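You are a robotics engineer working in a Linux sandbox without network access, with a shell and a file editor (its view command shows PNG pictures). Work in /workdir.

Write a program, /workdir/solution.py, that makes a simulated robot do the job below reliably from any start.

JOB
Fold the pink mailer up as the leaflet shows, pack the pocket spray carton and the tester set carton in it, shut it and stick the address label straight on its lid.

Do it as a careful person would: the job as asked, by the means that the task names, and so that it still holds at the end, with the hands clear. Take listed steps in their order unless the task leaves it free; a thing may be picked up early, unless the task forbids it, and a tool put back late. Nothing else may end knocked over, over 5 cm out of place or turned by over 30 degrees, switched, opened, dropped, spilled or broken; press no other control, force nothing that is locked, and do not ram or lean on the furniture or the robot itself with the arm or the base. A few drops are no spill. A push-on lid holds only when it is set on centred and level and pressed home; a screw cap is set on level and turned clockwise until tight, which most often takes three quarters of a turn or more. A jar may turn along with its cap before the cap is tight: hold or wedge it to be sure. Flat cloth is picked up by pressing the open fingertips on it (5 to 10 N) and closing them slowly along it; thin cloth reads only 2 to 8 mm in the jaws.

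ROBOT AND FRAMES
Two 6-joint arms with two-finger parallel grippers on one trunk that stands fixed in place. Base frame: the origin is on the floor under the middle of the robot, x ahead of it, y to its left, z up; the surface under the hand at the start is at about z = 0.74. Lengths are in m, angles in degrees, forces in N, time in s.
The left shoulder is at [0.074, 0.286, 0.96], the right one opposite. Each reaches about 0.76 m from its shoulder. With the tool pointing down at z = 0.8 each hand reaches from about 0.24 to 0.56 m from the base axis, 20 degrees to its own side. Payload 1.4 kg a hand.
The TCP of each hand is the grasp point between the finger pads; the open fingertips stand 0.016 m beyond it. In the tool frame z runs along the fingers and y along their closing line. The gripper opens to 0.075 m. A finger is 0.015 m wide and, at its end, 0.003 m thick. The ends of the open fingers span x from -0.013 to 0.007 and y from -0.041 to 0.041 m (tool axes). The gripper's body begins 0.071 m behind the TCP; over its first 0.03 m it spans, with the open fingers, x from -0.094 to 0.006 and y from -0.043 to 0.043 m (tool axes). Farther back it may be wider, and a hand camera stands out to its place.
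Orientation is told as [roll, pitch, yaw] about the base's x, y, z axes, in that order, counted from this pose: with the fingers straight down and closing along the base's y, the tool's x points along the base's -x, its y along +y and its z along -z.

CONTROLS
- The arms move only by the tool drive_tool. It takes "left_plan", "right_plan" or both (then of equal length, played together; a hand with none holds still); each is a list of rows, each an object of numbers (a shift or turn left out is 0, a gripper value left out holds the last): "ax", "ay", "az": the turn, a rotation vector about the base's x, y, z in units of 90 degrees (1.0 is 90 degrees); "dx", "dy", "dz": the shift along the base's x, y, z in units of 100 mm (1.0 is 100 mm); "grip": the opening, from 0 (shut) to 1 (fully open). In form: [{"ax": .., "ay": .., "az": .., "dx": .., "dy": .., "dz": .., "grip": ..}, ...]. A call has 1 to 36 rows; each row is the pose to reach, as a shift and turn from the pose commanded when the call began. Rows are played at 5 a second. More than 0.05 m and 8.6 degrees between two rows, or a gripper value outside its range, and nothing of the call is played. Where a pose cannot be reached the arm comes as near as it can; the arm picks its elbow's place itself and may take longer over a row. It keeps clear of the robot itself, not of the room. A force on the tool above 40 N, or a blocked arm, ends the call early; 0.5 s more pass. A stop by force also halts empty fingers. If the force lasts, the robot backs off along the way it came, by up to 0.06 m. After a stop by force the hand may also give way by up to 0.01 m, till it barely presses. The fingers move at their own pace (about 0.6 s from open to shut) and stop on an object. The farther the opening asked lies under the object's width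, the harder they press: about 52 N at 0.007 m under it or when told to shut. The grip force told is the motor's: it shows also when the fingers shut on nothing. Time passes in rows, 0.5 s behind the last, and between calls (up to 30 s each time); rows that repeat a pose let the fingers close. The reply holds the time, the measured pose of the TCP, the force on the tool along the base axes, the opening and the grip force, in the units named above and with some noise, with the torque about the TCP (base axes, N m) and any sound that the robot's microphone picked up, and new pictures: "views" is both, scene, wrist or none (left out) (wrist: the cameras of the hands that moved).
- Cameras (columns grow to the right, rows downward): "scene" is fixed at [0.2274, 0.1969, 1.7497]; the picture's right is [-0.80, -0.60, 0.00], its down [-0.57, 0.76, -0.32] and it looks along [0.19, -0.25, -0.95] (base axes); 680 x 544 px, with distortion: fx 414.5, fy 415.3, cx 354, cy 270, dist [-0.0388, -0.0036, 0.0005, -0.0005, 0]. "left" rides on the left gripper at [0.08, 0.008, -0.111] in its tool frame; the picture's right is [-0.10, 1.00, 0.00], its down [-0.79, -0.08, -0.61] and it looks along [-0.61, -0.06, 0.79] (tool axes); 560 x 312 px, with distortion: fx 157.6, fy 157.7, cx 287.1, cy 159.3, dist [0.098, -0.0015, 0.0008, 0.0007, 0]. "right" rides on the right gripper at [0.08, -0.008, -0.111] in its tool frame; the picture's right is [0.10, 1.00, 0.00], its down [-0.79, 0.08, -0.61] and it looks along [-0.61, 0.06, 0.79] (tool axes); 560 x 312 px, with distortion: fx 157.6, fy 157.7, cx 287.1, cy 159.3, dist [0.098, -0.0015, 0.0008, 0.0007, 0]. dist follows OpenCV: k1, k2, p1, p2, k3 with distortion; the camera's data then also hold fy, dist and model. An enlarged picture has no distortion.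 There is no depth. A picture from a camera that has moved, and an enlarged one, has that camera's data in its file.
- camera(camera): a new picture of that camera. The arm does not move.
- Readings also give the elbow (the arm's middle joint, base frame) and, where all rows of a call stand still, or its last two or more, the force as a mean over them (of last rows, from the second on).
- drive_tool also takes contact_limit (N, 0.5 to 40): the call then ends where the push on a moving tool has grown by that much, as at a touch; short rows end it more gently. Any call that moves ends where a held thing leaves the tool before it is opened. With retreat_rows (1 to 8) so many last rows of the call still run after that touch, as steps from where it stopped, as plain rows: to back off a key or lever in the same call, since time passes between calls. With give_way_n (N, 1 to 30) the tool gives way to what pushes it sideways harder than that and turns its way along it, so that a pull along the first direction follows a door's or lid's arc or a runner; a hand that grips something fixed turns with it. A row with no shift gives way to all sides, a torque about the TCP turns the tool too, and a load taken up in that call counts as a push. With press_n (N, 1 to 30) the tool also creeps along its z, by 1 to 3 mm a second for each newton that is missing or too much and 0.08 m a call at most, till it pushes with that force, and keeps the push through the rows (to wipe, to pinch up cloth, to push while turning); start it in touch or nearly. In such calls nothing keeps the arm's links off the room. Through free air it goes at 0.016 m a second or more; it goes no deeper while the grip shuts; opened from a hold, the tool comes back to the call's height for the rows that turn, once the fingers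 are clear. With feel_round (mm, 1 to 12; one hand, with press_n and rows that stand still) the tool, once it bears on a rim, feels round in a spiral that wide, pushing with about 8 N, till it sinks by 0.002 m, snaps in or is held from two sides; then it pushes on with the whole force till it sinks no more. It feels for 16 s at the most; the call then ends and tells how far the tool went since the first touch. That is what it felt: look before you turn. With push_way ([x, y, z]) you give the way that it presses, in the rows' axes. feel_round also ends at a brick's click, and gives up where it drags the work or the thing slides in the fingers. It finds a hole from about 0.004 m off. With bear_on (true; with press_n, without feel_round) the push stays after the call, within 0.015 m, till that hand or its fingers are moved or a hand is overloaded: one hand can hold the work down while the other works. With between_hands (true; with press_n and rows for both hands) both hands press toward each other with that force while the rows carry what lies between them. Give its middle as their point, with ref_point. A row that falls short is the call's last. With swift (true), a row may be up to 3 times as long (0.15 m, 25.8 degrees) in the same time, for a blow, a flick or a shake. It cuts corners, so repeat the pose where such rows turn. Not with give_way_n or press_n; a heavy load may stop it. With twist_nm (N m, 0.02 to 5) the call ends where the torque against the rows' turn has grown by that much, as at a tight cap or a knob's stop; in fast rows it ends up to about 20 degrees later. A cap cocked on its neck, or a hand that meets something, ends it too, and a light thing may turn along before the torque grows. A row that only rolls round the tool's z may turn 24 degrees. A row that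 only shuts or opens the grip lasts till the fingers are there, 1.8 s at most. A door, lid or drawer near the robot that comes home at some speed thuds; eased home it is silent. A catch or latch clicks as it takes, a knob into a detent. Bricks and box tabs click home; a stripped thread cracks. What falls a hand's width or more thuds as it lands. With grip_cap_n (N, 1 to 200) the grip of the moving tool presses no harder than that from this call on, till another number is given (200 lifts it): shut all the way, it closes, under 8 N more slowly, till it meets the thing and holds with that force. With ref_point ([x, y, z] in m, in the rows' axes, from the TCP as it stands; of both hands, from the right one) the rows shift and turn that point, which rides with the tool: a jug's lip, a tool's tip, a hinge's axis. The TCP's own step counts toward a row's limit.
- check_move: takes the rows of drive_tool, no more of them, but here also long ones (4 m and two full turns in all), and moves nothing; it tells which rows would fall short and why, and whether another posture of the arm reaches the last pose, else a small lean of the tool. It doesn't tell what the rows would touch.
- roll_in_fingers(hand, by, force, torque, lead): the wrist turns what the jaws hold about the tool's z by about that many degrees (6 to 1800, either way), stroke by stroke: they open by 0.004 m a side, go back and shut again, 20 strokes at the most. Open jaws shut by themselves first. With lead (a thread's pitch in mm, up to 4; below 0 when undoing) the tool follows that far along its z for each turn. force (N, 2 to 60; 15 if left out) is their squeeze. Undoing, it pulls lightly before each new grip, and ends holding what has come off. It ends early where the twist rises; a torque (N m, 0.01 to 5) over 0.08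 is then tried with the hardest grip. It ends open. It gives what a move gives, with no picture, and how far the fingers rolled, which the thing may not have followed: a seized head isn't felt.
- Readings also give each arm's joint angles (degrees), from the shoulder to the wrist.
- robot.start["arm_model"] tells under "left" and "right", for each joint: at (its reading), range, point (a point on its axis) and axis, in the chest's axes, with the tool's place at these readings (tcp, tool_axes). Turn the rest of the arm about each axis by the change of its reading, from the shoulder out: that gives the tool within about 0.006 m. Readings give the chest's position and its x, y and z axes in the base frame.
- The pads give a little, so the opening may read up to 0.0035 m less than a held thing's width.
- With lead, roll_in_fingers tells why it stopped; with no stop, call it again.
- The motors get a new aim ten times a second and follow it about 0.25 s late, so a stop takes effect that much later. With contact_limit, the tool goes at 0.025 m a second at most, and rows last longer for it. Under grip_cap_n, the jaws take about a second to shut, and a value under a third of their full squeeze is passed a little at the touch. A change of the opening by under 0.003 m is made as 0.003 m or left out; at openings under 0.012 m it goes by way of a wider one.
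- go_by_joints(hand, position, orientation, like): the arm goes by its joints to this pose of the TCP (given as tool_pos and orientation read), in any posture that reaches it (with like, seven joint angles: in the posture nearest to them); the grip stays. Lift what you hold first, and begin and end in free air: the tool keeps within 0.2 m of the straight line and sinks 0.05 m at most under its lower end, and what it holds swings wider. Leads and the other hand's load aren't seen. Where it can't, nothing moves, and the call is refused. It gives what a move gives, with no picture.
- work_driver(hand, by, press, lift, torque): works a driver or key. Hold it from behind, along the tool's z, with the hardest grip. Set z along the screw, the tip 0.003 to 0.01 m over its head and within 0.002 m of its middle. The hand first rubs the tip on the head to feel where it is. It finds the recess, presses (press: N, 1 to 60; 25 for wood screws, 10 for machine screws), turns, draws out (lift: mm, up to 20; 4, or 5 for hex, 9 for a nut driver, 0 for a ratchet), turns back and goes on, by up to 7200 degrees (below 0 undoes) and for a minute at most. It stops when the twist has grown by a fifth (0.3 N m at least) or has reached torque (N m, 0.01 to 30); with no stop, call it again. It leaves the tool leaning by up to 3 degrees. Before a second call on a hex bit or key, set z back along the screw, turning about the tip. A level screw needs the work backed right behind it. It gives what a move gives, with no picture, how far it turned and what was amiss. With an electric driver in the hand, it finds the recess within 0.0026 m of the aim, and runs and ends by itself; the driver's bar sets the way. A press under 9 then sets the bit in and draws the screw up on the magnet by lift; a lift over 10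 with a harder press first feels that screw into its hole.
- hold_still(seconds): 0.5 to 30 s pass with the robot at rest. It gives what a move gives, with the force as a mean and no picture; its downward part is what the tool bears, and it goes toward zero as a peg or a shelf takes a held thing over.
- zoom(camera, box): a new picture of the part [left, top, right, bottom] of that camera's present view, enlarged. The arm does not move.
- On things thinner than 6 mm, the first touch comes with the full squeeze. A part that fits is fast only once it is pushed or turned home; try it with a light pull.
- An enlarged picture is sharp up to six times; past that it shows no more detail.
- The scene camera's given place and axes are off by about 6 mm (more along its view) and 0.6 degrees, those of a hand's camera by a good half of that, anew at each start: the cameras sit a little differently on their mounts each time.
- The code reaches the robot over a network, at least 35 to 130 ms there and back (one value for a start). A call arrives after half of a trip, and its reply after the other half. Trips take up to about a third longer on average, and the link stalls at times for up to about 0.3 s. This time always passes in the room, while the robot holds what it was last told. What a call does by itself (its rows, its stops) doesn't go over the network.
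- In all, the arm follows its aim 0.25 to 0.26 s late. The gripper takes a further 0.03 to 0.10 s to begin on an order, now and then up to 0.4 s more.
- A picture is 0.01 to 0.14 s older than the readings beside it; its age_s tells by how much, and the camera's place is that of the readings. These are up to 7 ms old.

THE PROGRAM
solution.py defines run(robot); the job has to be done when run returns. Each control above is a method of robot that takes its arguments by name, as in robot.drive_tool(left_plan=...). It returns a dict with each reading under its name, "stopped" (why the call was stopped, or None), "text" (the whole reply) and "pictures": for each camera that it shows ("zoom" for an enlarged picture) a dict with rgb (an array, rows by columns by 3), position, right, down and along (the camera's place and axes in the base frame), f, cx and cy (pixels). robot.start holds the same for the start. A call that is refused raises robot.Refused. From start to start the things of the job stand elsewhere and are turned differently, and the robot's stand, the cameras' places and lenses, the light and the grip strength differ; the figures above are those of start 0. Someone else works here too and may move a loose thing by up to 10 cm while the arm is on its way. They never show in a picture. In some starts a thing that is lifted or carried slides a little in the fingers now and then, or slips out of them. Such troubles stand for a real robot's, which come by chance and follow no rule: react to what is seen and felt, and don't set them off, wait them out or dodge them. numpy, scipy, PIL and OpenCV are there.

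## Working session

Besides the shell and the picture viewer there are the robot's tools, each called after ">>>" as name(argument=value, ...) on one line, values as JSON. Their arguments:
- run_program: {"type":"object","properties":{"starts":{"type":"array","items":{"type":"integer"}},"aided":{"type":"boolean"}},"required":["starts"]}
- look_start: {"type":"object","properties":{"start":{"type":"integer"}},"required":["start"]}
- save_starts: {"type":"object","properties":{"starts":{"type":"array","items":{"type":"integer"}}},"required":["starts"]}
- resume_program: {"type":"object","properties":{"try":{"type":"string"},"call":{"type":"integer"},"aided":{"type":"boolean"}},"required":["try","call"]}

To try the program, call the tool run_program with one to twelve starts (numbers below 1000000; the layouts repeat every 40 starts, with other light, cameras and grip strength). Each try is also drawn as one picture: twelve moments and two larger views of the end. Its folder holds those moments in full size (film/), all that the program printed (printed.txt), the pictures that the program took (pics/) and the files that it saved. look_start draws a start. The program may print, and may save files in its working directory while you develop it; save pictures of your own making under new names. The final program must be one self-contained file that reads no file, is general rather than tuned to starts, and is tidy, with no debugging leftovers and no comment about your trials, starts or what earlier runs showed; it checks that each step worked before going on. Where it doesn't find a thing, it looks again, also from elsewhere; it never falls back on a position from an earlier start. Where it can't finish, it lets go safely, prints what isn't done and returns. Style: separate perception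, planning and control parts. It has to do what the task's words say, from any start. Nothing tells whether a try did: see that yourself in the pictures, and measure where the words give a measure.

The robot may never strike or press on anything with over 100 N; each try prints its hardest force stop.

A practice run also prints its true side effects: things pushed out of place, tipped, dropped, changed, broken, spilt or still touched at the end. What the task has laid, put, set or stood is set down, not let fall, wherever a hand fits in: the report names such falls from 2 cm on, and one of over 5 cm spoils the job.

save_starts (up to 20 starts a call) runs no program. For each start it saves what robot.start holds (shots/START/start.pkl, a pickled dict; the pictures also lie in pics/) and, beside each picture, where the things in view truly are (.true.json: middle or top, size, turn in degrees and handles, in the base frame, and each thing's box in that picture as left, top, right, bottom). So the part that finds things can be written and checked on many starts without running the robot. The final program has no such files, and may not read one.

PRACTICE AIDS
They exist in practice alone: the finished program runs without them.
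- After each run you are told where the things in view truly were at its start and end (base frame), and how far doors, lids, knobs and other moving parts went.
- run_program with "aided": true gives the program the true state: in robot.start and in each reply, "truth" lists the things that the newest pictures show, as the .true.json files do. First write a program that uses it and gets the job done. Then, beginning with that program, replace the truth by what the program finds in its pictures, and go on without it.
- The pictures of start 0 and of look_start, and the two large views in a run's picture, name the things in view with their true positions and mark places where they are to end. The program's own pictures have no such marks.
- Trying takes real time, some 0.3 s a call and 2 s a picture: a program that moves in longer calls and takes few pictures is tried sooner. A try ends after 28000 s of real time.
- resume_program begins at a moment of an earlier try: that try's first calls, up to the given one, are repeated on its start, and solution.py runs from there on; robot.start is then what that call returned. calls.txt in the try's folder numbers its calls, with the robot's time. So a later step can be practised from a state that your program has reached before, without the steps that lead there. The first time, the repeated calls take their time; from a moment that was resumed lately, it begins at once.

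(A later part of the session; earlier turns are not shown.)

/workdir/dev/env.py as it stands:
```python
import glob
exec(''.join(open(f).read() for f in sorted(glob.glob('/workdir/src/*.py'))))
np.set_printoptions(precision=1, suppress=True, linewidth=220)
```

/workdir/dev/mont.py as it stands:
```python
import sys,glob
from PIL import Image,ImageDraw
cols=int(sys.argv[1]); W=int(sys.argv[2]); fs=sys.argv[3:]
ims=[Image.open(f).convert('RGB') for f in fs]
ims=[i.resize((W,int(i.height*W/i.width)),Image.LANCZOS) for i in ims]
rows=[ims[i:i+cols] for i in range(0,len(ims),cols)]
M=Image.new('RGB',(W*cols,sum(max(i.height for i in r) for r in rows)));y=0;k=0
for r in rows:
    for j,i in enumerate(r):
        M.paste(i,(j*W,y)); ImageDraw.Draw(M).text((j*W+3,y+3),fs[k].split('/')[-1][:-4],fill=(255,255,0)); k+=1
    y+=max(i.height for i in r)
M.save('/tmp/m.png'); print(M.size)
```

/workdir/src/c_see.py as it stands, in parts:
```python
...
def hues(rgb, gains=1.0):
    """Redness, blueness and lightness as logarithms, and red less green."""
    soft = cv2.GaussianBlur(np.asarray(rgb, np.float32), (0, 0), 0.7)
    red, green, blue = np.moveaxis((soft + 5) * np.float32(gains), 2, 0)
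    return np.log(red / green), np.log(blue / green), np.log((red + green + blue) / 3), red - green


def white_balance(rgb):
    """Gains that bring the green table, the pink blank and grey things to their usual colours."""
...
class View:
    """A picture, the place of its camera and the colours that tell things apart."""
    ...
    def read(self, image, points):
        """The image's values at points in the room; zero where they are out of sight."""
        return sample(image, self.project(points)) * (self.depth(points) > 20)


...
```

>>> run_program(starts=[36,37,38,39,262,265,244,270,273,252], aided=false)

```text
start 36: the program ran to its end; ended at 1176 s after 531 calls; force stops 0; side effects: none; picture: runs/224_start36/film.png
truly, at the start (base frame, m): pink mailer middle [0.362, -0.091, 0.741], turned -115.0 degrees; pocket spray carton middle [0.479, 0.147, 0.749], turned 145.0 degrees; pink mailer inside top [0.365, -0.093, 0.742], turned -115.0 degrees; tester set carton middle [0.332, 0.209, 0.748], turned 46.0 degrees; address label middle [0.31, -0.406, 0.815], turned -128.0 degrees; pink mailer left front ear middle [0.335, 0.039, 0.741], turned to -0.0 degrees (shut 90.0, open 0.0); pink mailer right outer wall middle [0.312, -0.197, 0.741], turned to -0.0 degrees (shut 90.0, open 0.0); pink mailer right front ear middle [0.245, -0.154, 0.741], turned to -0.0 degrees (shut 90.0, open 0.0); pink mailer right wall top middle [0.299, -0.226, 0.741], turned to -0.0 degrees (shut 90.0, open 0.0); pink mailer right inner wall middle [0.286, -0.254, 0.741], turned to -0.0 degrees (shut 90.0, open 0.0); pink mailer front wall middle [0.289, -0.057, 0.741], turned to 0.0 degrees (shut 90.0, open 0.0); pink mailer right back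 ear middle [0.388, -0.221, 0.741], turned to 0.0 degrees (shut 90.0, open 0.0); pink mailer left outer wall middle [0.411, 0.015, 0.741], turned to -0.0 degrees (shut 90.0, open 0.0); pink mailer left wall top middle [0.425, 0.044, 0.741], turned to -0.0 degrees (shut 90.0, open 0.0); pink mailer back wall middle [0.435, -0.125, 0.741], turned to -0.0 degrees (shut 90.0, open 0.0); pink mailer left inner wall middle [0.438, 0.072, 0.741], turned to -0.0 degrees (shut 90.0, open 0.0)
truly, at the end (base frame, m): pink mailer middle [0.412, -0.015, 0.741], turned -94.0 degrees; address label middle [0.415, -0.036, 0.799], turned -95.0 degrees; label feeder middle [0.345, -0.433, 0.777], turned -128.0 degrees
truly, parts that move: pink mailer left front ear turns from 90 (shut) to 0 (open) degrees: -0 at the start, -25.9 to 137 on the way, 89.4 at the end; pink mailer right outer wall turns from 90 (shut) to 0 (open) degrees: -0 at the start, -0 to 90.3 on the way, 89.5 at the end; pink mailer right front ear turns from 90 (shut) to 0 (open) degrees: -0 at the start, -25.9 to 140.9 on the way, 89.4 at the end; pink mailer right wall top turns from 90 (shut) to 0 (open) degrees: -0 at the start, -0 to 95.4 on the way, 93.6 at the end; pink mailer right inner wall turns from 90 (shut) to 0 (open) degrees: -0 at the start, -0.1 to 109 on the way, 85.7 at the end; pink mailer front wall turns from 90 (shut) to 0 (open) degrees: 0 at the start, 0 to 146.9 on the way, 89.4 at the end; pink mailer right back ear turns from 90 (shut) to 0 (open) degrees: 0 at the start, -6 to 141.7 on the way, 89.5 at the end; pink mailer left outer wall turns from 90 (shut) to 0 (open) degrees: -0 at the start, -0 to 89.9 on the way, 89.6 at the end

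start 37: the program ran to its end; ended at 282 s after 156 calls; force stops 0; side effects: none; picture: runs/224_start37/film.png
truly, at the start (base frame, m): pink mailer middle [0.398, 0.037, 0.741], turned -159.0 degrees; pocket spray carton middle [0.276, 0.302, 0.749], turned -86.0 degrees; pink mailer inside top [0.399, 0.033, 0.742], turned -159.0 degrees; tester set carton middle [0.532, 0.3, 0.748], turned -74.0 degrees; address label middle [0.243, -0.268, 0.815], turned -83.0 degrees; pink mailer right wall top middle [0.259, -0.016, 0.741], turned to -0.0 degrees (shut 90.0, open 0.0); pink mailer right inner wall middle [0.23, -0.027, 0.741], turned to -0.0 degrees (shut 90.0, open 0.0); pink mailer right outer wall middle [0.289, -0.005, 0.741], turned to -0.0 degrees (shut 90.0, open 0.0); pink mailer right back ear middle [0.326, -0.075, 0.741], turned to 0.0 degrees (shut 90.0, open 0.0); pink mailer right front ear middle [0.27, 0.073, 0.741], turned to -0.0 degrees (shut 90.0, open 0.0); pink mailer front wall middle [0.369, 0.111, 0.741], turned to 0.0 degrees (shut 90.0, open 0.0); pink mailer right lid wing middle [0.362, -0.148, 0.741], turned to 0.0 degrees (shut 90.0, open 0.0); pink mailer back wall middle [0.426, -0.039, 0.741], turned to -0.0 degrees (shut 90.0, open 0.0); pink mailer left front ear middle [0.469, 0.148, 0.741], turned to -0.0 degrees (shut 90.0, open 0.0); label feeder middle [0.286, -0.263, 0.777], turned -83.0 degrees; pink mailer lid middle [0.454, -0.113, 0.741], turned to -0.0 degrees (shut 90.0, open 0.0)
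truly, at the end (base frame, m): pink mailer middle [0.397, -0.025, 0.741], turned 7.0 degrees; pocket spray carton middle [0.276, 0.302, 0.749], turned -86.0 degrees; pink mailer inside top [0.397, -0.021, 0.743], turned 7.0 degrees; tester set carton middle [0.532, 0.3, 0.748], turned -74.0 degrees; address label middle [0.243, -0.268, 0.815], turned -83.0 degrees; label feeder middle [0.286, -0.263, 0.777], turned -83.0 degrees; pink mailer tuck flap middle [0.369, 0.209, 0.741], turned to 0.4 degrees (shut 90.0, open 0.0); pink mailer lid middle [0.378, 0.134, 0.741], turned to 0.1 degrees (shut 90.0, open 0.0); pink mailer left lid wing middle [0.28, 0.122, 0.741], turned to 0.4 degrees (shut 90.0, open 0.0); pink mailer right lid wing middle [0.476, 0.146, 0.741], turned to 0.5 degrees (shut 90.0, open 0.0); pink mailer left front ear middle [0.301, -0.116, 0.741], turned to 0.6 degrees (shut 90.0, open 0.0)
truly, parts that move: pink mailer right wall top turns from 90 (shut) to 0 (open) degrees: -0 at the start, -0 to 0.1 on the way, 0.1 at the end; pink mailer right inner wall turns from 90 (shut) to 0 (open) degrees: -0 at the start, -0 to 0.1 on the way, 0.1 at the end; pink mailer right outer wall turns from 90 (shut) to 0 (open) degrees: -0 at the start, -0 to 0.1 on the way, 0.1 at the end; pink mailer right back ear turns from 90 (shut) to 0 (open) degrees: 0 at the start, -0.1 to 0.4 on the way, 0.4 at the end; pink mailer right front ear turns from 90 (shut) to 0 (open) degrees: -0 at the start, -0.1 to 0.2 on the way, 0.2 at the end; pink mailer front wall turns from 90 (shut) to 0 (open) degrees: 0 at the start, 0 to 0.2 on the way, 0.1 at the end; pink mailer right lid wing turns from 90 (shut) to 0 (open) degrees: 0 at the start, 0 to 0.5 on the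 way, 0.5 at the end; pink mailer back wall turns from 90 (shut) to 0 (open) degrees: -0 at the start, -0.2 to -0 on the way, -0.2 at the end
Stopped: the left camera does not make out the blank. Not done: laying out the blank, raising the front and back walls, folding the side walls, packing the cartons, shutting the lid, sticking on the label.

start 38: the program ran to its end; ended at 1199 s after 521 calls; force stops 0; side effects: none; picture: runs/224_start38/film.png
truly, at the start (base frame, m): pink mailer middle [0.412, 0.03, 0.741], turned -96.0 degrees; pocket spray carton middle [0.271, 0.278, 0.749], turned -98.0 degrees; pink mailer inside top [0.416, 0.029, 0.742], turned -96.0 degrees; tester set carton middle [0.489, 0.296, 0.748], turned 18.0 degrees; address label middle [0.496, -0.231, 0.815], turned -71.0 degrees; pink mailer left front ear middle [0.344, 0.143, 0.741], turned to -0.0 degrees (shut 90.0, open 0.0); pink mailer left inner wall middle [0.429, 0.209, 0.741], turned to 0.0 degrees (shut 90.0, open 0.0); pink mailer left wall top middle [0.426, 0.178, 0.741], turned to -0.0 degrees (shut 90.0, open 0.0); pink mailer right front ear middle [0.323, -0.069, 0.741], turned to -0.0 degrees (shut 90.0, open 0.0); pink mailer left outer wall middle [0.423, 0.146, 0.741], turned to -0.0 degrees (shut 90.0, open 0.0); pink mailer right wall top middle [0.397, -0.118, 0.741], turned to -0.0 degrees (shut 90.0, open 0.0); pink mailer right outer wall middle [0.4, -0.086, 0.741], turned to -0.0 degrees (shut 90.0, open 0.0); pink mailer right inner wall middle [0.394, -0.149, 0.741], turned to -0.0 degrees (shut 90.0, open 0.0); pink mailer front wall middle [0.332, 0.037, 0.741], turned to 0.0 degrees (shut 90.0, open 0.0); pink mailer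 left back ear middle [0.501, 0.128, 0.741], turned to 0.0 degrees (shut 90.0, open 0.0); pink mailer right back ear middle [0.48, -0.084, 0.741], turned to 0.0 degrees (shut 90.0, open 0.0)
truly, at the end (base frame, m): pink mailer middle [0.411, 0.002, 0.741], turned -93.0 degrees; address label middle [0.414, -0.02, 0.799], turned -93.0 degrees; label feeder middle [0.536, -0.217, 0.777], turned -71.0 degrees
truly, parts that move: pink mailer left front ear turns from 90 (shut) to 0 (open) degrees: -0 at the start, -19.5 to 141.2 on the way, 89.4 at the end; pink mailer left inner wall turns from 90 (shut) to 0 (open) degrees: 0 at the start, 0 to 108.9 on the way, 95.3 at the end; pink mailer left wall top turns from 90 (shut) to 0 (open) degrees: -0 at the start, -0.1 to 99.3 on the way, 83.9 at the end; pink mailer right front ear turns from 90 (shut) to 0 (open) degrees: -0 at the start, -19.5 to 144.7 on the way, 89.4 at the end; pink mailer left outer wall turns from 90 (shut) to 0 (open) degrees: -0 at the start, -0 to 89.9 on the way, 89.6 at the end; pink mailer right wall top turns from 90 (shut) to 0 (open) degrees: -0 at the start, -0 to 95.7 on the way, 95.3 at the end; pink mailer right outer wall turns from 90 (shut) to 0 (open) degrees: -0 at the start, -0.1 to 90.1 on the way, 89.6 at the end; pink mailer right inner wall turns from 90 (shut) to 0 (open) degrees: -0 at the start, -0 to 104.7 on the way, 84 at the end

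start 39: the program ran to its end; ended at 1173 s after 526 calls; force stops 0; side effects: none; picture: runs/224_start39/film.png
truly, at the start (base frame, m): pink mailer middle [0.399, -0.042, 0.741], turned -108.0 degrees; pocket spray carton middle [0.598, 0.07, 0.749], turned -161.0 degrees; pink mailer inside top [0.403, -0.043, 0.742], turned -108.0 degrees; tester set carton middle [0.569, 0.214, 0.748], turned 3.0 degrees; address label middle [0.489, -0.34, 0.815], turned -128.0 degrees; pink mailer right front ear middle [0.292, -0.12, 0.741], turned to -0.0 degrees (shut 90.0, open 0.0); pink mailer right outer wall middle [0.364, -0.153, 0.741], turned to -0.0 degrees (shut 90.0, open 0.0); pink mailer right wall top middle [0.355, -0.183, 0.741], turned to -0.0 degrees (shut 90.0, open 0.0); pink mailer right inner wall middle [0.345, -0.213, 0.741], turned to -0.0 degrees (shut 90.0, open 0.0); pink mailer front wall middle [0.323, -0.018, 0.741], turned to 0.0 degrees (shut 90.0, open 0.0); pink mailer right back ear middle [0.442, -0.167, 0.741], turned to 0.0 degrees (shut 90.0, open 0.0); pink mailer back wall middle [0.476, -0.066, 0.741], turned to -0.0 degrees (shut 90.0, open 0.0); pink mailer left front ear middle [0.356, 0.084, 0.741], turned to -0.0 degrees (shut 90.0, open 0.0); pink mailer right lid wing middle [0.522, -0.184, 0.741], turned to 0.0 degrees (shut 90.0, open 0.0); pink mailer left outer wall middle [0.434, 0.069, 0.741], turned to -0.0 degrees (shut 90.0, open 0.0); pink mailer lid middle [0.552, -0.09, 0.741], turned to -0.0 degrees (shut 90.0, open 0.0)
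truly, at the end (base frame, m): address label middle [0.394, -0.019, 0.799], turned -90.0 degrees; label feeder middle [0.523, -0.366, 0.777], turned -128.0 degrees
truly, parts that move: pink mailer right front ear turns from 90 (shut) to 0 (open) degrees: -0 at the start, -24.6 to 144.2 on the way, 89.4 at the end; pink mailer right outer wall turns from 90 (shut) to 0 (open) degrees: -0 at the start, -0.1 to 90.3 on the way, 89.6 at the end; pink mailer right wall top turns from 90 (shut) to 0 (open) degrees: -0 at the start, -0.4 to 95.6 on the way, 95.3 at the end; pink mailer right inner wall turns from 90 (shut) to 0 (open) degrees: -0 at the start, -0 to 107.7 on the way, 83.9 at the end; pink mailer front wall turns from 90 (shut) to 0 (open) degrees: 0 at the start, 0 to 146.5 on the way, 89.4 at the end; pink mailer right back ear turns from 90 (shut) to 0 (open) degrees: 0 at the start, -7.9 to 137.8 on the way, 89.5 at the end; pink mailer back wall turns from 90 (shut) to 0 (open) degrees: -0 at the start, -0.2 to 140 on the way, 91 at the end; pink mailer left front ear turns from 90 (shut) to 0 (open) degrees: -0 at the start, -24.6 to 139 on the way, 89.4 at the end

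start 262: the program ran to its end; ended at 1144 s after 497 calls; force stops 0; side effects: none; picture: runs/224_start262/film.png
truly, at the start (base frame, m): pink mailer middle [0.366, -0.153, 0.741], turned -18.0 degrees; pocket spray carton middle [0.289, 0.189, 0.749], turned 170.0 degrees; pink mailer inside top [0.368, -0.15, 0.742], turned -18.0 degrees; tester set carton middle [0.223, 0.081, 0.748], turned -145.0 degrees; address label middle [0.364, -0.381, 0.815], turned -114.0 degrees; pink mailer left lid wing middle [0.323, 0.03, 0.741], turned to 0.0 degrees (shut 90.0, open 0.0); label feeder middle [0.403, -0.399, 0.777], turned -114.0 degrees; pink mailer left back ear middle [0.29, -0.045, 0.741], turned to 0.0 degrees (shut 90.0, open 0.0); pink mailer front wall middle [0.341, -0.229, 0.741], turned to -0.0 degrees (shut 90.0, open 0.0); pink mailer left wall top middle [0.225, -0.107, 0.741], turned to -0.0 degrees (shut 90.0, open 0.0); pink mailer right front ear middle [0.442, -0.262, 0.741], turned to -0.0 degrees (shut 90.0, open 0.0); pink mailer left outer wall middle [0.256, -0.117, 0.741], turned to -0.0 degrees (shut 90.0, open 0.0); pink mailer left inner wall middle [0.196, -0.097, 0.741], turned to -0.0 degrees (shut 90.0, open 0.0); pink mailer left front ear middle [0.24, -0.195, 0.741], turned to -0.0 degrees (shut 90.0, open 0.0); pink mailer lid middle [0.417, -0.002, 0.741], turned to -0.0 degrees (shut 90.0, open 0.0); pink mailer back wall middle [0.392, -0.077, 0.741], turned to -0.0 degrees (shut 90.0, open 0.0)
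truly, at the end (base frame, m): pink mailer middle [0.405, 0.002, 0.741], turned -91.0 degrees; address label middle [0.41, -0.019, 0.799], turned -91.0 degrees; label feeder middle [0.403, -0.399, 0.777], turned -114.0 degrees; pink mailer left wall top middle [0.407, 0.087, 0.8], turned to 84.0 degrees (shut 90.0, open 0.0)
truly, parts that move: pink mailer left lid wing turns from 90 (shut) to 0 (open) degrees: 0 at the start, 0 to 171.1 on the way, 101.6 at the end; pink mailer left back ear turns from 90 (shut) to 0 (open) degrees: 0 at the start, -4.7 to 143.2 on the way, 89.5 at the end; pink mailer front wall turns from 90 (shut) to 0 (open) degrees: -0 at the start, -0 to 143.7 on the way, 89.4 at the end; pink mailer left wall top turns from 90 (shut) to 0 (open) degrees: -0 at the start, -0.1 to 87.9 on the way, 84 at the end; pink mailer right front ear turns from 90 (shut) to 0 (open) degrees: -0 at the start, -16.4 to 138 on the way, 89.4 at the end; pink mailer left outer wall turns from 90 (shut) to 0 (open) degrees: -0 at the start, -0 to 90.1 on the way, 89.6 at the end; pink mailer left inner wall turns from 90 (shut) to 0 (open) degrees: -0 at the start, -0 to 110.4 on the way, 95.2 at the end; pink mailer left front ear turns from 90 (shut) to 0 (open) degrees: -0 at the start, -16.4 to 140.5 on the way, 89.4 at the end

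start 265: the program ran to its end; ended at 1114 s after 485 calls; force stops 0; side effects: none; picture: runs/224_start265/film.png
truly, at the start (base frame, m): pink mailer middle [0.483, -0.033, 0.741], turned 9.0 degrees; pocket spray carton middle [0.401, 0.292, 0.749], turned 49.0 degrees; pink mailer inside top [0.482, -0.03, 0.742], turned 9.0 degrees; tester set carton middle [0.622, 0.241, 0.748], turned 25.0 degrees; address label middle [0.377, -0.312, 0.815], turned -82.0 degrees; pink mailer left inner wall middle [0.305, -0.061, 0.741], turned to -0.0 degrees (shut 90.0, open 0.0); pink mailer left wall top middle [0.336, -0.057, 0.741], turned to -0.0 degrees (shut 90.0, open 0.0); pink mailer left outer wall middle [0.368, -0.052, 0.741], turned to -0.0 degrees (shut 90.0, open 0.0); pink mailer left front ear middle [0.39, -0.128, 0.741], turned to -0.0 degrees (shut 90.0, open 0.0); pink mailer left back ear middle [0.366, 0.028, 0.741], turned to 0.0 degrees (shut 90.0, open 0.0); pink mailer left lid wing middle [0.361, 0.11, 0.741], turned to 0.0 degrees (shut 90.0, open 0.0); pink mailer front wall middle [0.495, -0.113, 0.741], turned to 0.0 degrees (shut 90.0, open 0.0); pink mailer tuck flap middle [0.447, 0.199, 0.741], turned to -0.0 degrees (shut 90.0, open 0.0); label feeder middle [0.419, -0.307, 0.777], turned -82.0 degrees; pink mailer lid middle [0.458, 0.124, 0.741], turned to -0.0 degrees (shut 90.0, open 0.0); pink mailer back wall middle [0.471, 0.046, 0.741], turned to -0.0 degrees (shut 90.0, open 0.0)
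truly, at the end (base frame, m): pink mailer middle [0.42, 0.0, 0.741], turned -92.0 degrees; address label middle [0.423, -0.022, 0.799], turned -93.0 degrees; label feeder middle [0.419, -0.307, 0.777], turned -82.0 degrees
truly, parts that move: pink mailer left inner wall turns from 90 (shut) to 0 (open) degrees: -0 at the start, -0 to 110.4 on the way, 94.1 at the end; pink mailer left wall top turns from 90 (shut) to 0 (open) degrees: -0 at the start, -0 to 85.8 on the way, 85.2 at the end; pink mailer left outer wall turns from 90 (shut) to 0 (open) degrees: -0 at the start, -0 to 89.9 on the way, 89.5 at the end; pink mailer left front ear turns from 90 (shut) to 0 (open) degrees: -0 at the start, -18.5 to 140.6 on the way, 89.4 at the end; pink mailer left back ear turns from 90 (shut) to 0 (open) degrees: 0 at the start, -3.9 to 144 on the way, 89.5 at the end; pink mailer left lid wing turns from 90 (shut) to 0 (open) degrees: 0 at the start, 0 to 169.9 on the way, 100.9 at the end; pink mailer front wall turns from 90 (shut) to 0 (open) degrees: 0 at the start, 0 to 144.4 on the way, 89.4 at the end; pink mailer tuck flap turns from 90 (shut) to 0 (open) degrees: -0 at the start, -5.6 to 115 on the way, 88.1 at the end

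start 244: the program ran to its end; ended at 1172 s after 522 calls; force stops 0; side effects: none; picture: runs/224_start244/film.png
truly, at the start (base frame, m): pink mailer middle [0.289, 0.006, 0.741], turned -83.0 degrees; pocket spray carton middle [0.242, 0.289, 0.749], turned -132.0 degrees; pink mailer inside top [0.293, 0.006, 0.742], turned -83.0 degrees; tester set carton middle [0.52, 0.275, 0.748], turned 1.0 degrees; address label middle [0.23, -0.312, 0.815], turned -67.0 degrees; pink mailer right outer wall middle [0.303, -0.11, 0.741], turned to -0.0 degrees (shut 90.0, open 0.0); pink mailer right wall top middle [0.307, -0.142, 0.741], turned to -0.0 degrees (shut 90.0, open 0.0); pink mailer right back ear middle [0.38, -0.09, 0.741], turned to 0.0 degrees (shut 90.0, open 0.0); pink mailer right inner wall middle [0.311, -0.173, 0.741], turned to -0.0 degrees (shut 90.0, open 0.0); pink mailer right front ear middle [0.224, -0.11, 0.741], turned to -0.0 degrees (shut 90.0, open 0.0); pink mailer left wall top middle [0.27, 0.153, 0.741], turned to -0.0 degrees (shut 90.0, open 0.0); pink mailer back wall middle [0.369, 0.016, 0.741], turned to -0.0 degrees (shut 90.0, open 0.0); pink mailer left outer wall middle [0.274, 0.121, 0.741], turned to -0.0 degrees (shut 90.0, open 0.0); pink mailer left inner wall middle [0.266, 0.184, 0.741], turned to 0.0 degrees (shut 90.0, open 0.0); pink mailer left back ear middle [0.354, 0.121, 0.741], turned to 0.0 degrees (shut 90.0, open 0.0); pink mailer front wall middle [0.209, -0.004, 0.741], turned to 0.0 degrees (shut 90.0, open 0.0)
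truly, at the end (base frame, m): pink mailer middle [0.362, -0.03, 0.741], turned -88.0 degrees; address label middle [0.369, -0.045, 0.799], turned -85.0 degrees; label feeder middle [0.27, -0.295, 0.777], turned -67.0 degrees; pink mailer right wall top middle [0.365, -0.115, 0.8], turned to 92.4 degrees (shut 90.0, open 0.0); pink mailer right front ear middle [0.335, -0.115, 0.769], turned to 89.4 degrees (shut 90.0, open 0.0); pink mailer right outer wall middle [0.365, -0.118, 0.771], turned to 89.5 degrees (shut 90.0, open 0.0); pink mailer right inner wall middle [0.364, -0.111, 0.771], turned to 86.9 degrees (shut 90.0, open 0.0); pink mailer right lid wing middle [0.365, -0.106, 0.776], turned to 95.1 degrees (shut 90.0, open 0.0)
truly, parts that move: pink mailer right outer wall turns from 90 (shut) to 0 (open) degrees: -0 at the start, -0.2 to 90.1 on the way, 89.5 at the end; pink mailer right wall top turns from 90 (shut) to 0 (open) degrees: -0 at the start, -0.4 to 94.7 on the way, 92.4 at the end; pink mailer right back ear turns from 90 (shut) to 0 (open) degrees: 0 at the start, -6.8 to 143.4 on the way, 89.5 at the end; pink mailer right inner wall turns from 90 (shut) to 0 (open) degrees: -0 at the start, -0 to 109.9 on the way, 86.9 at the end; pink mailer right front ear turns from 90 (shut) to 0 (open) degrees: -0 at the start, -15 to 140.2 on the way, 89.4 at the end; pink mailer left wall top turns from 90 (shut) to 0 (open) degrees: -0 at the start, -0 to 88.2 on the way, 84.7 at the end; pink mailer back wall turns from 90 (shut) to 0 (open) degrees: -0 at the start, -0.2 to 139.4 on the way, 91 at the end; pink mailer left outer wall turns from 90 (shut) to 0 (open) degrees: -0 at the start, -0 to 89.9 on the way, 89.5 at the end

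start 270: the program ran to its end; ended at 1139 s after 507 calls; force stops 0; side effects: none; picture: runs/224_start270/film.png
truly, at the start (base frame, m): pink mailer middle [0.412, -0.054, 0.741], turned -71.0 degrees; pocket spray carton middle [0.57, 0.224, 0.749], turned -11.0 degrees; pink mailer inside top [0.415, -0.053, 0.742], turned -71.0 degrees; tester set carton middle [0.423, 0.218, 0.748], turned -119.0 degrees; address label middle [0.564, -0.316, 0.815], turned -128.0 degrees; pink mailer front wall middle [0.336, -0.08, 0.741], turned to 0.0 degrees (shut 90.0, open 0.0); pink mailer right front ear middle [0.371, -0.181, 0.741], turned to -0.0 degrees (shut 90.0, open 0.0); pink mailer right outer wall middle [0.449, -0.165, 0.741], turned to -0.0 degrees (shut 90.0, open 0.0); pink mailer left front ear middle [0.303, 0.021, 0.741], turned to -0.0 degrees (shut 90.0, open 0.0); pink mailer right wall top middle [0.459, -0.195, 0.741], turned to -0.0 degrees (shut 90.0, open 0.0); pink mailer right inner wall middle [0.469, -0.225, 0.741], turned to -0.0 degrees (shut 90.0, open 0.0); pink mailer left outer wall middle [0.374, 0.056, 0.741], turned to -0.0 degrees (shut 90.0, open 0.0); pink mailer back wall middle [0.488, -0.029, 0.741], turned to -0.0 degrees (shut 90.0, open 0.0); pink mailer right back ear middle [0.52, -0.13, 0.741], turned to 0.0 degrees (shut 90.0, open 0.0); pink mailer left wall top middle [0.364, 0.086, 0.741], turned to -0.0 degrees (shut 90.0, open 0.0); pink mailer left back ear middle [0.452, 0.072, 0.741], turned to 0.0 degrees (shut 90.0, open 0.0)
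truly, at the end (base frame, m): pink mailer middle [0.389, 0.007, 0.741], turned -93.0 degrees; address label middle [0.393, -0.014, 0.799], turned -93.0 degrees; label feeder middle [0.597, -0.343, 0.777], turned -128.0 degrees; pink mailer right wall top middle [0.385, -0.077, 0.8], turned to 93.6 degrees (shut 90.0, open 0.0)
truly, parts that move: pink mailer front wall turns from 90 (shut) to 0 (open) degrees: 0 at the start, -0.1 to 142.1 on the way, 89.4 at the end; pink mailer right front ear turns from 90 (shut) to 0 (open) degrees: -0 at the start, -12.2 to 141.7 on the way, 89.4 at the end; pink mailer right outer wall turns from 90 (shut) to 0 (open) degrees: -0 at the start, -0 to 89.9 on the way, 89.5 at the end; pink mailer left front ear turns from 90 (shut) to 0 (open) degrees: -0 at the start, -12.2 to 140.1 on the way, 89.4 at the end; pink mailer right wall top turns from 90 (shut) to 0 (open) degrees: -0 at the start, -0 to 93.7 on the way, 93.6 at the end; pink mailer right inner wall turns from 90 (shut) to 0 (open) degrees: -0 at the start, -0 to 109.2 on the way, 85.7 at the end; pink mailer left outer wall turns from 90 (shut) to 0 (open) degrees: -0 at the start, -0 to 90 on the way, 89.5 at the end; pink mailer back wall turns from 90 (shut) to 0 (open) degrees: -0 at the start, -0.2 to 139.3 on the way, 91 at the end

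start 273: the program ran to its end; ended at 1131 s after 486 calls; force stops 0; side effects: none; picture: runs/224_start273/film.png
truly, at the start (base frame, m): pink mailer middle [0.363, 0.03, 0.741], turned -92.0 degrees; pocket spray carton middle [0.437, 0.344, 0.749], turned -29.0 degrees; pink mailer inside top [0.367, 0.03, 0.742], turned -92.0 degrees; tester set carton middle [0.592, 0.185, 0.748], turned 152.0 degrees; address label middle [0.566, -0.275, 0.815], turned -116.0 degrees; pink mailer right front ear middle [0.281, -0.074, 0.741], turned to -0.0 degrees (shut 90.0, open 0.0); pink mailer right outer wall middle [0.36, -0.086, 0.741], turned to -0.0 degrees (shut 90.0, open 0.0); pink mailer front wall middle [0.283, 0.032, 0.741], turned to -0.0 degrees (shut 90.0, open 0.0); pink mailer right wall top middle [0.359, -0.118, 0.741], turned to -0.0 degrees (shut 90.0, open 0.0); pink mailer right inner wall middle [0.358, -0.15, 0.741], turned to -0.0 degrees (shut 90.0, open 0.0); pink mailer right back ear middle [0.439, -0.079, 0.741], turned to 0.0 degrees (shut 90.0, open 0.0); pink mailer back wall middle [0.444, 0.028, 0.741], turned to -0.0 degrees (shut 90.0, open 0.0); pink mailer left front ear middle [0.287, 0.139, 0.741], turned to -0.0 degrees (shut 90.0, open 0.0); pink mailer left outer wall middle [0.366, 0.147, 0.741], turned to -0.0 degrees (shut 90.0, open 0.0); pink mailer right lid wing middle [0.52, -0.073, 0.741], turned to 0.0 degrees (shut 90.0, open 0.0); pink mailer left wall top middle [0.367, 0.179, 0.741], turned to -0.0 degrees (shut 90.0, open 0.0)
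truly, at the end (base frame, m): pink mailer middle [0.412, 0.003, 0.741], turned -89.0 degrees; address label middle [0.411, -0.004, 0.799], turned -87.0 degrees; label feeder middle [0.605, -0.294, 0.777], turned -116.0 degrees; pink mailer left wall top middle [0.41, 0.087, 0.8], turned to 83.5 degrees (shut 90.0, open 0.0); pink mailer right wall top middle [0.414, -0.082, 0.8], turned to 94.9 degrees (shut 90.0, open 0.0)
truly, parts that move: pink mailer right front ear turns from 90 (shut) to 0 (open) degrees: -0 at the start, -16.4 to 140.9 on the way, 89.4 at the end; pink mailer right outer wall turns from 90 (shut) to 0 (open) degrees: -0 at the start, -0.1 to 90.4 on the way, 89.6 at the end; pink mailer front wall turns from 90 (shut) to 0 (open) degrees: -0 at the start, -0 to 143.6 on the way, 89.4 at the end; pink mailer right wall top turns from 90 (shut) to 0 (open) degrees: -0 at the start, -0 to 95.6 on the way, 94.9 at the end; pink mailer right inner wall turns from 90 (shut) to 0 (open) degrees: -0 at the start, -0 to 110.8 on the way, 84.4 at the end; pink mailer right back ear turns from 90 (shut) to 0 (open) degrees: 0 at the start, -6.3 to 147.9 on the way, 89.5 at the end; pink mailer back wall turns from 90 (shut) to 0 (open) degrees: -0 at the start, -0.2 to 139.2 on the way, 91 at the end; pink mailer left front ear turns from 90 (shut) to 0 (open) degrees: -0 at the start, -16.4 to 140.6 on the way, 89.4 at the end

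start 252: the program ran to its end; ended at 1162 s after 526 calls; force stops 0; side effects: none; picture: runs/224_start252/film.png
truly, at the start (base frame, m): pink mailer middle [0.447, 0.026, 0.741], turned -68.0 degrees; pocket spray carton middle [0.4, 0.293, 0.749], turned 7.0 degrees; pink mailer inside top [0.451, 0.027, 0.742], turned -68.0 degrees; tester set carton middle [0.5, 0.311, 0.748], turned -100.0 degrees; address label middle [0.526, -0.339, 0.815], turned -74.0 degrees; pink mailer right front ear middle [0.413, -0.102, 0.741], turned to -0.0 degrees (shut 90.0, open 0.0); pink mailer front wall middle [0.372, -0.004, 0.741], turned to 0.0 degrees (shut 90.0, open 0.0); pink mailer left inner wall middle [0.38, 0.193, 0.741], turned to -0.0 degrees (shut 90.0, open 0.0); pink mailer left wall top middle [0.392, 0.164, 0.741], turned to -0.0 degrees (shut 90.0, open 0.0); pink mailer left outer wall middle [0.404, 0.134, 0.741], turned to -0.0 degrees (shut 90.0, open 0.0); pink mailer left front ear middle [0.334, 0.096, 0.741], turned to -0.0 degrees (shut 90.0, open 0.0); pink mailer right outer wall middle [0.49, -0.083, 0.741], turned to -0.0 degrees (shut 90.0, open 0.0); pink mailer right wall top middle [0.502, -0.112, 0.741], turned to -0.0 degrees (shut 90.0, open 0.0); pink mailer right inner wall middle [0.513, -0.141, 0.741], turned to -0.0 degrees (shut 90.0, open 0.0); pink mailer left back ear middle [0.481, 0.154, 0.741], turned to 0.0 degrees (shut 90.0, open 0.0); pink mailer right back ear middle [0.56, -0.044, 0.741], turned to 0.0 degrees (shut 90.0, open 0.0)
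truly, at the end (base frame, m): pink mailer middle [0.405, -0.002, 0.741], turned -95.0 degrees; address label middle [0.408, -0.027, 0.799], turned -95.0 degrees; label feeder middle [0.568, -0.328, 0.777], turned -74.0 degrees
truly, parts that move: pink mailer right front ear turns from 90 (shut) to 0 (open) degrees: -0 at the start, -19.1 to 144.6 on the way, 89.4 at the end; pink mailer front wall turns from 90 (shut) to 0 (open) degrees: 0 at the start, 0 to 144.5 on the way, 89.4 at the end; pink mailer left inner wall turns from 90 (shut) to 0 (open) degrees: -0 at the start, -0 to 109 on the way, 95.8 at the end; pink mailer left wall top turns from 90 (shut) to 0 (open) degrees: -0 at the start, -0.1 to 83.4 on the way, 83.4 at the end; pink mailer left outer wall turns from 90 (shut) to 0 (open) degrees: -0 at the start, -0.4 to 90 on the way, 89.6 at the end; pink mailer left front ear turns from 90 (shut) to 0 (open) degrees: -0 at the start, -19.1 to 140.1 on the way, 89.4 at the end; pink mailer right outer wall turns from 90 (shut) to 0 (open) degrees: -0 at the start, -0 to 90.3 on the way, 89.6 at the end; pink mailer right wall top turns from 90 (shut) to 0 (open) degrees: -0 at the start, -0 to 99.1 on the way, 95.1 at the end
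```

```bash
cd /workdir; R=runs/224_start37; ls $R/pics | grep png | tr '\n' ' '; python dev/mont.py 4 420 $(ls $R/pics/*_left.png | head -16)
```

```text
000_left.png 000_right.png 000_scene.png 006_scene.png 007_zoom.png 011_left.png 014_left.png 021_right.png 024_right.png 031_scene.png 035_right.png 038_scene.png 039_scene.png 062_scene.png 063_scene.png 086_scene.png 087_scene.png 106_scene.png 107_scene.png 108_scene.png 109_zoom.png 112_left.png 113_zoom.png 117_left.png 120_left.png 123_left.png 124_zoom.png 128_left.png 136_scene.png 137_zoom.png 140_left.png 141_zoom.png 145_left.png 148_left.png 151_left.png 152_zoom.png 156_left.png 161_scene.png 162_zoom.png 165_left.png 166_zoom.png 169_left.png 173_left.png 176_left.png 177_zoom.png 180_left.png (1680, 936)
```

View /tmp/m.png

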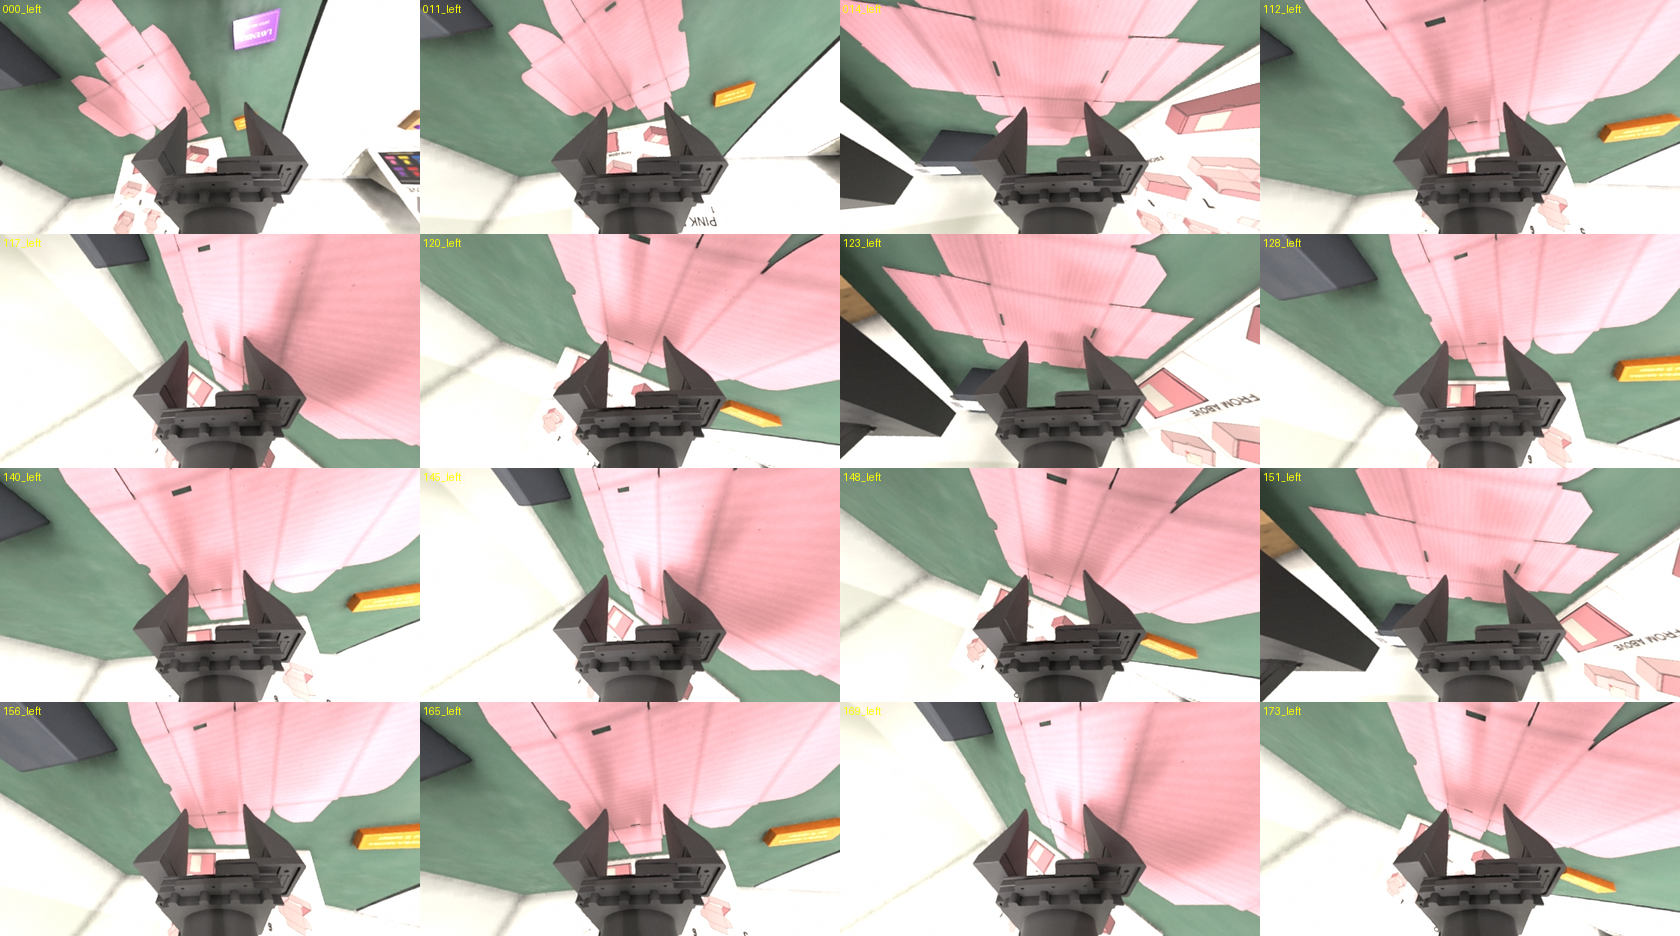

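```bash
cd /workdir && cat > /tmp/t.py <<'E'
exec(open('/workdir/dev/env.py').read())
import json, sys
def load(f):
    p = json.load(open(f[:-4] + '.json')); p['rgb'] = cv2.imread(f)[..., ::-1].copy(); return p
R = '/workdir/runs/224_start37/pics/'
g = white_balance(load(R + '000_left.png')['rgb']); print('gains', g * 100)
COL = dict(green=(0, 160, 0), pink=(255, 100, 160), purple=(120, 0, 255), orange=(255, 140, 0), white=(255, 255, 255), dark=(60, 60, 60))
ims = []
for n in ('000_left', '112_left', '117_left', '123_left', '140_left', '113_zoom'):
    v = View(load(R + n + '.png'), g); o = np.zeros_like(v.rgb)
    for k, c in COL.items(): o[v.colours[k]] = c
    ims.append(cv2.resize(o, (560, 312)))
    if n == '140_left':
        re_, bl, li, fl = hues(v.rgb, g)
        for y, x in ((60, 200), (60, 280), (60, 400), (90, 420), (110, 450), (100, 500), (150, 100), (280, 60), (200, 280), (175, 500)): print(y, x, v.rgb[y, x], round(float(re_[y, x]), 2), round(float(bl[y, x]), 2), round(float(li[y, x]), 2), round(float(fl[y, x])))
cv2.imwrite('/tmp/m.png', np.vstack([np.hstack(ims[:3]), np.hstack(ims[3:])])[..., ::-1])
out = []
for f in sorted(glob.glob('/workdir/runs/2[012]*/pics/000_*.png') + glob.glob('/workdir/shots/*/pics/000_*.png')):
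    rgb = cv2.imread(f)[..., ::-1]; gg = white_balance(rgb); out.append((round(float(gg[1]), 2), f.split('/')[-3] + f[-9:-4]))
out = sorted(set(out)); print(len(out), out[:14], out[-5:])
E
python /tmp/t.py
```

```text
gains [53.7 56.4 55.9]
60 200 [255 217 227] 0.11 0.04 4.88 15
60 280 [254 194 200] 0.21 0.02 4.8 27
60 400 [254 209 217] 0.14 0.03 4.85 18
90 420 [255 239 247] 0.01 0.03 4.94 2
110 450 [254 247 254] -0.02 0.02 4.96 -3
100 500 [255 243 254] -0.01 0.03 4.95 -1
150 100 [120 150 128] -0.26 -0.16 4.33 -20
280 60 [254 254 255] -0.05 -0.01 4.97 -7
200 280 [250 219 219] 0.07 -0.01 4.82 9
175 500 [255 250 128] -0.01 -0.65 4.77 -2
258 [(0.56, '224_start37_left'), (0.75, '18right'), (0.76, '2_left'), (0.77, '210_start228scene'), (0.77, '213_start228scene'), (0.77, '213_start268_left'), (0.78, '213_start216_left'), (0.78, '213_start227scene'), (0.79, '19_left'), (0.8, '13right'), (0.8, '213_start227_left'), (0.8, '223_start243right'), (0.8, '224_start273scene'), (0.81, '203_start124scene')] [(1.28, '203_start125right'), (1.29, '224_start265right'), (1.3, '210_start215scene'), (1.46, '17_left'), (1.72, '213_start213_left')]
```

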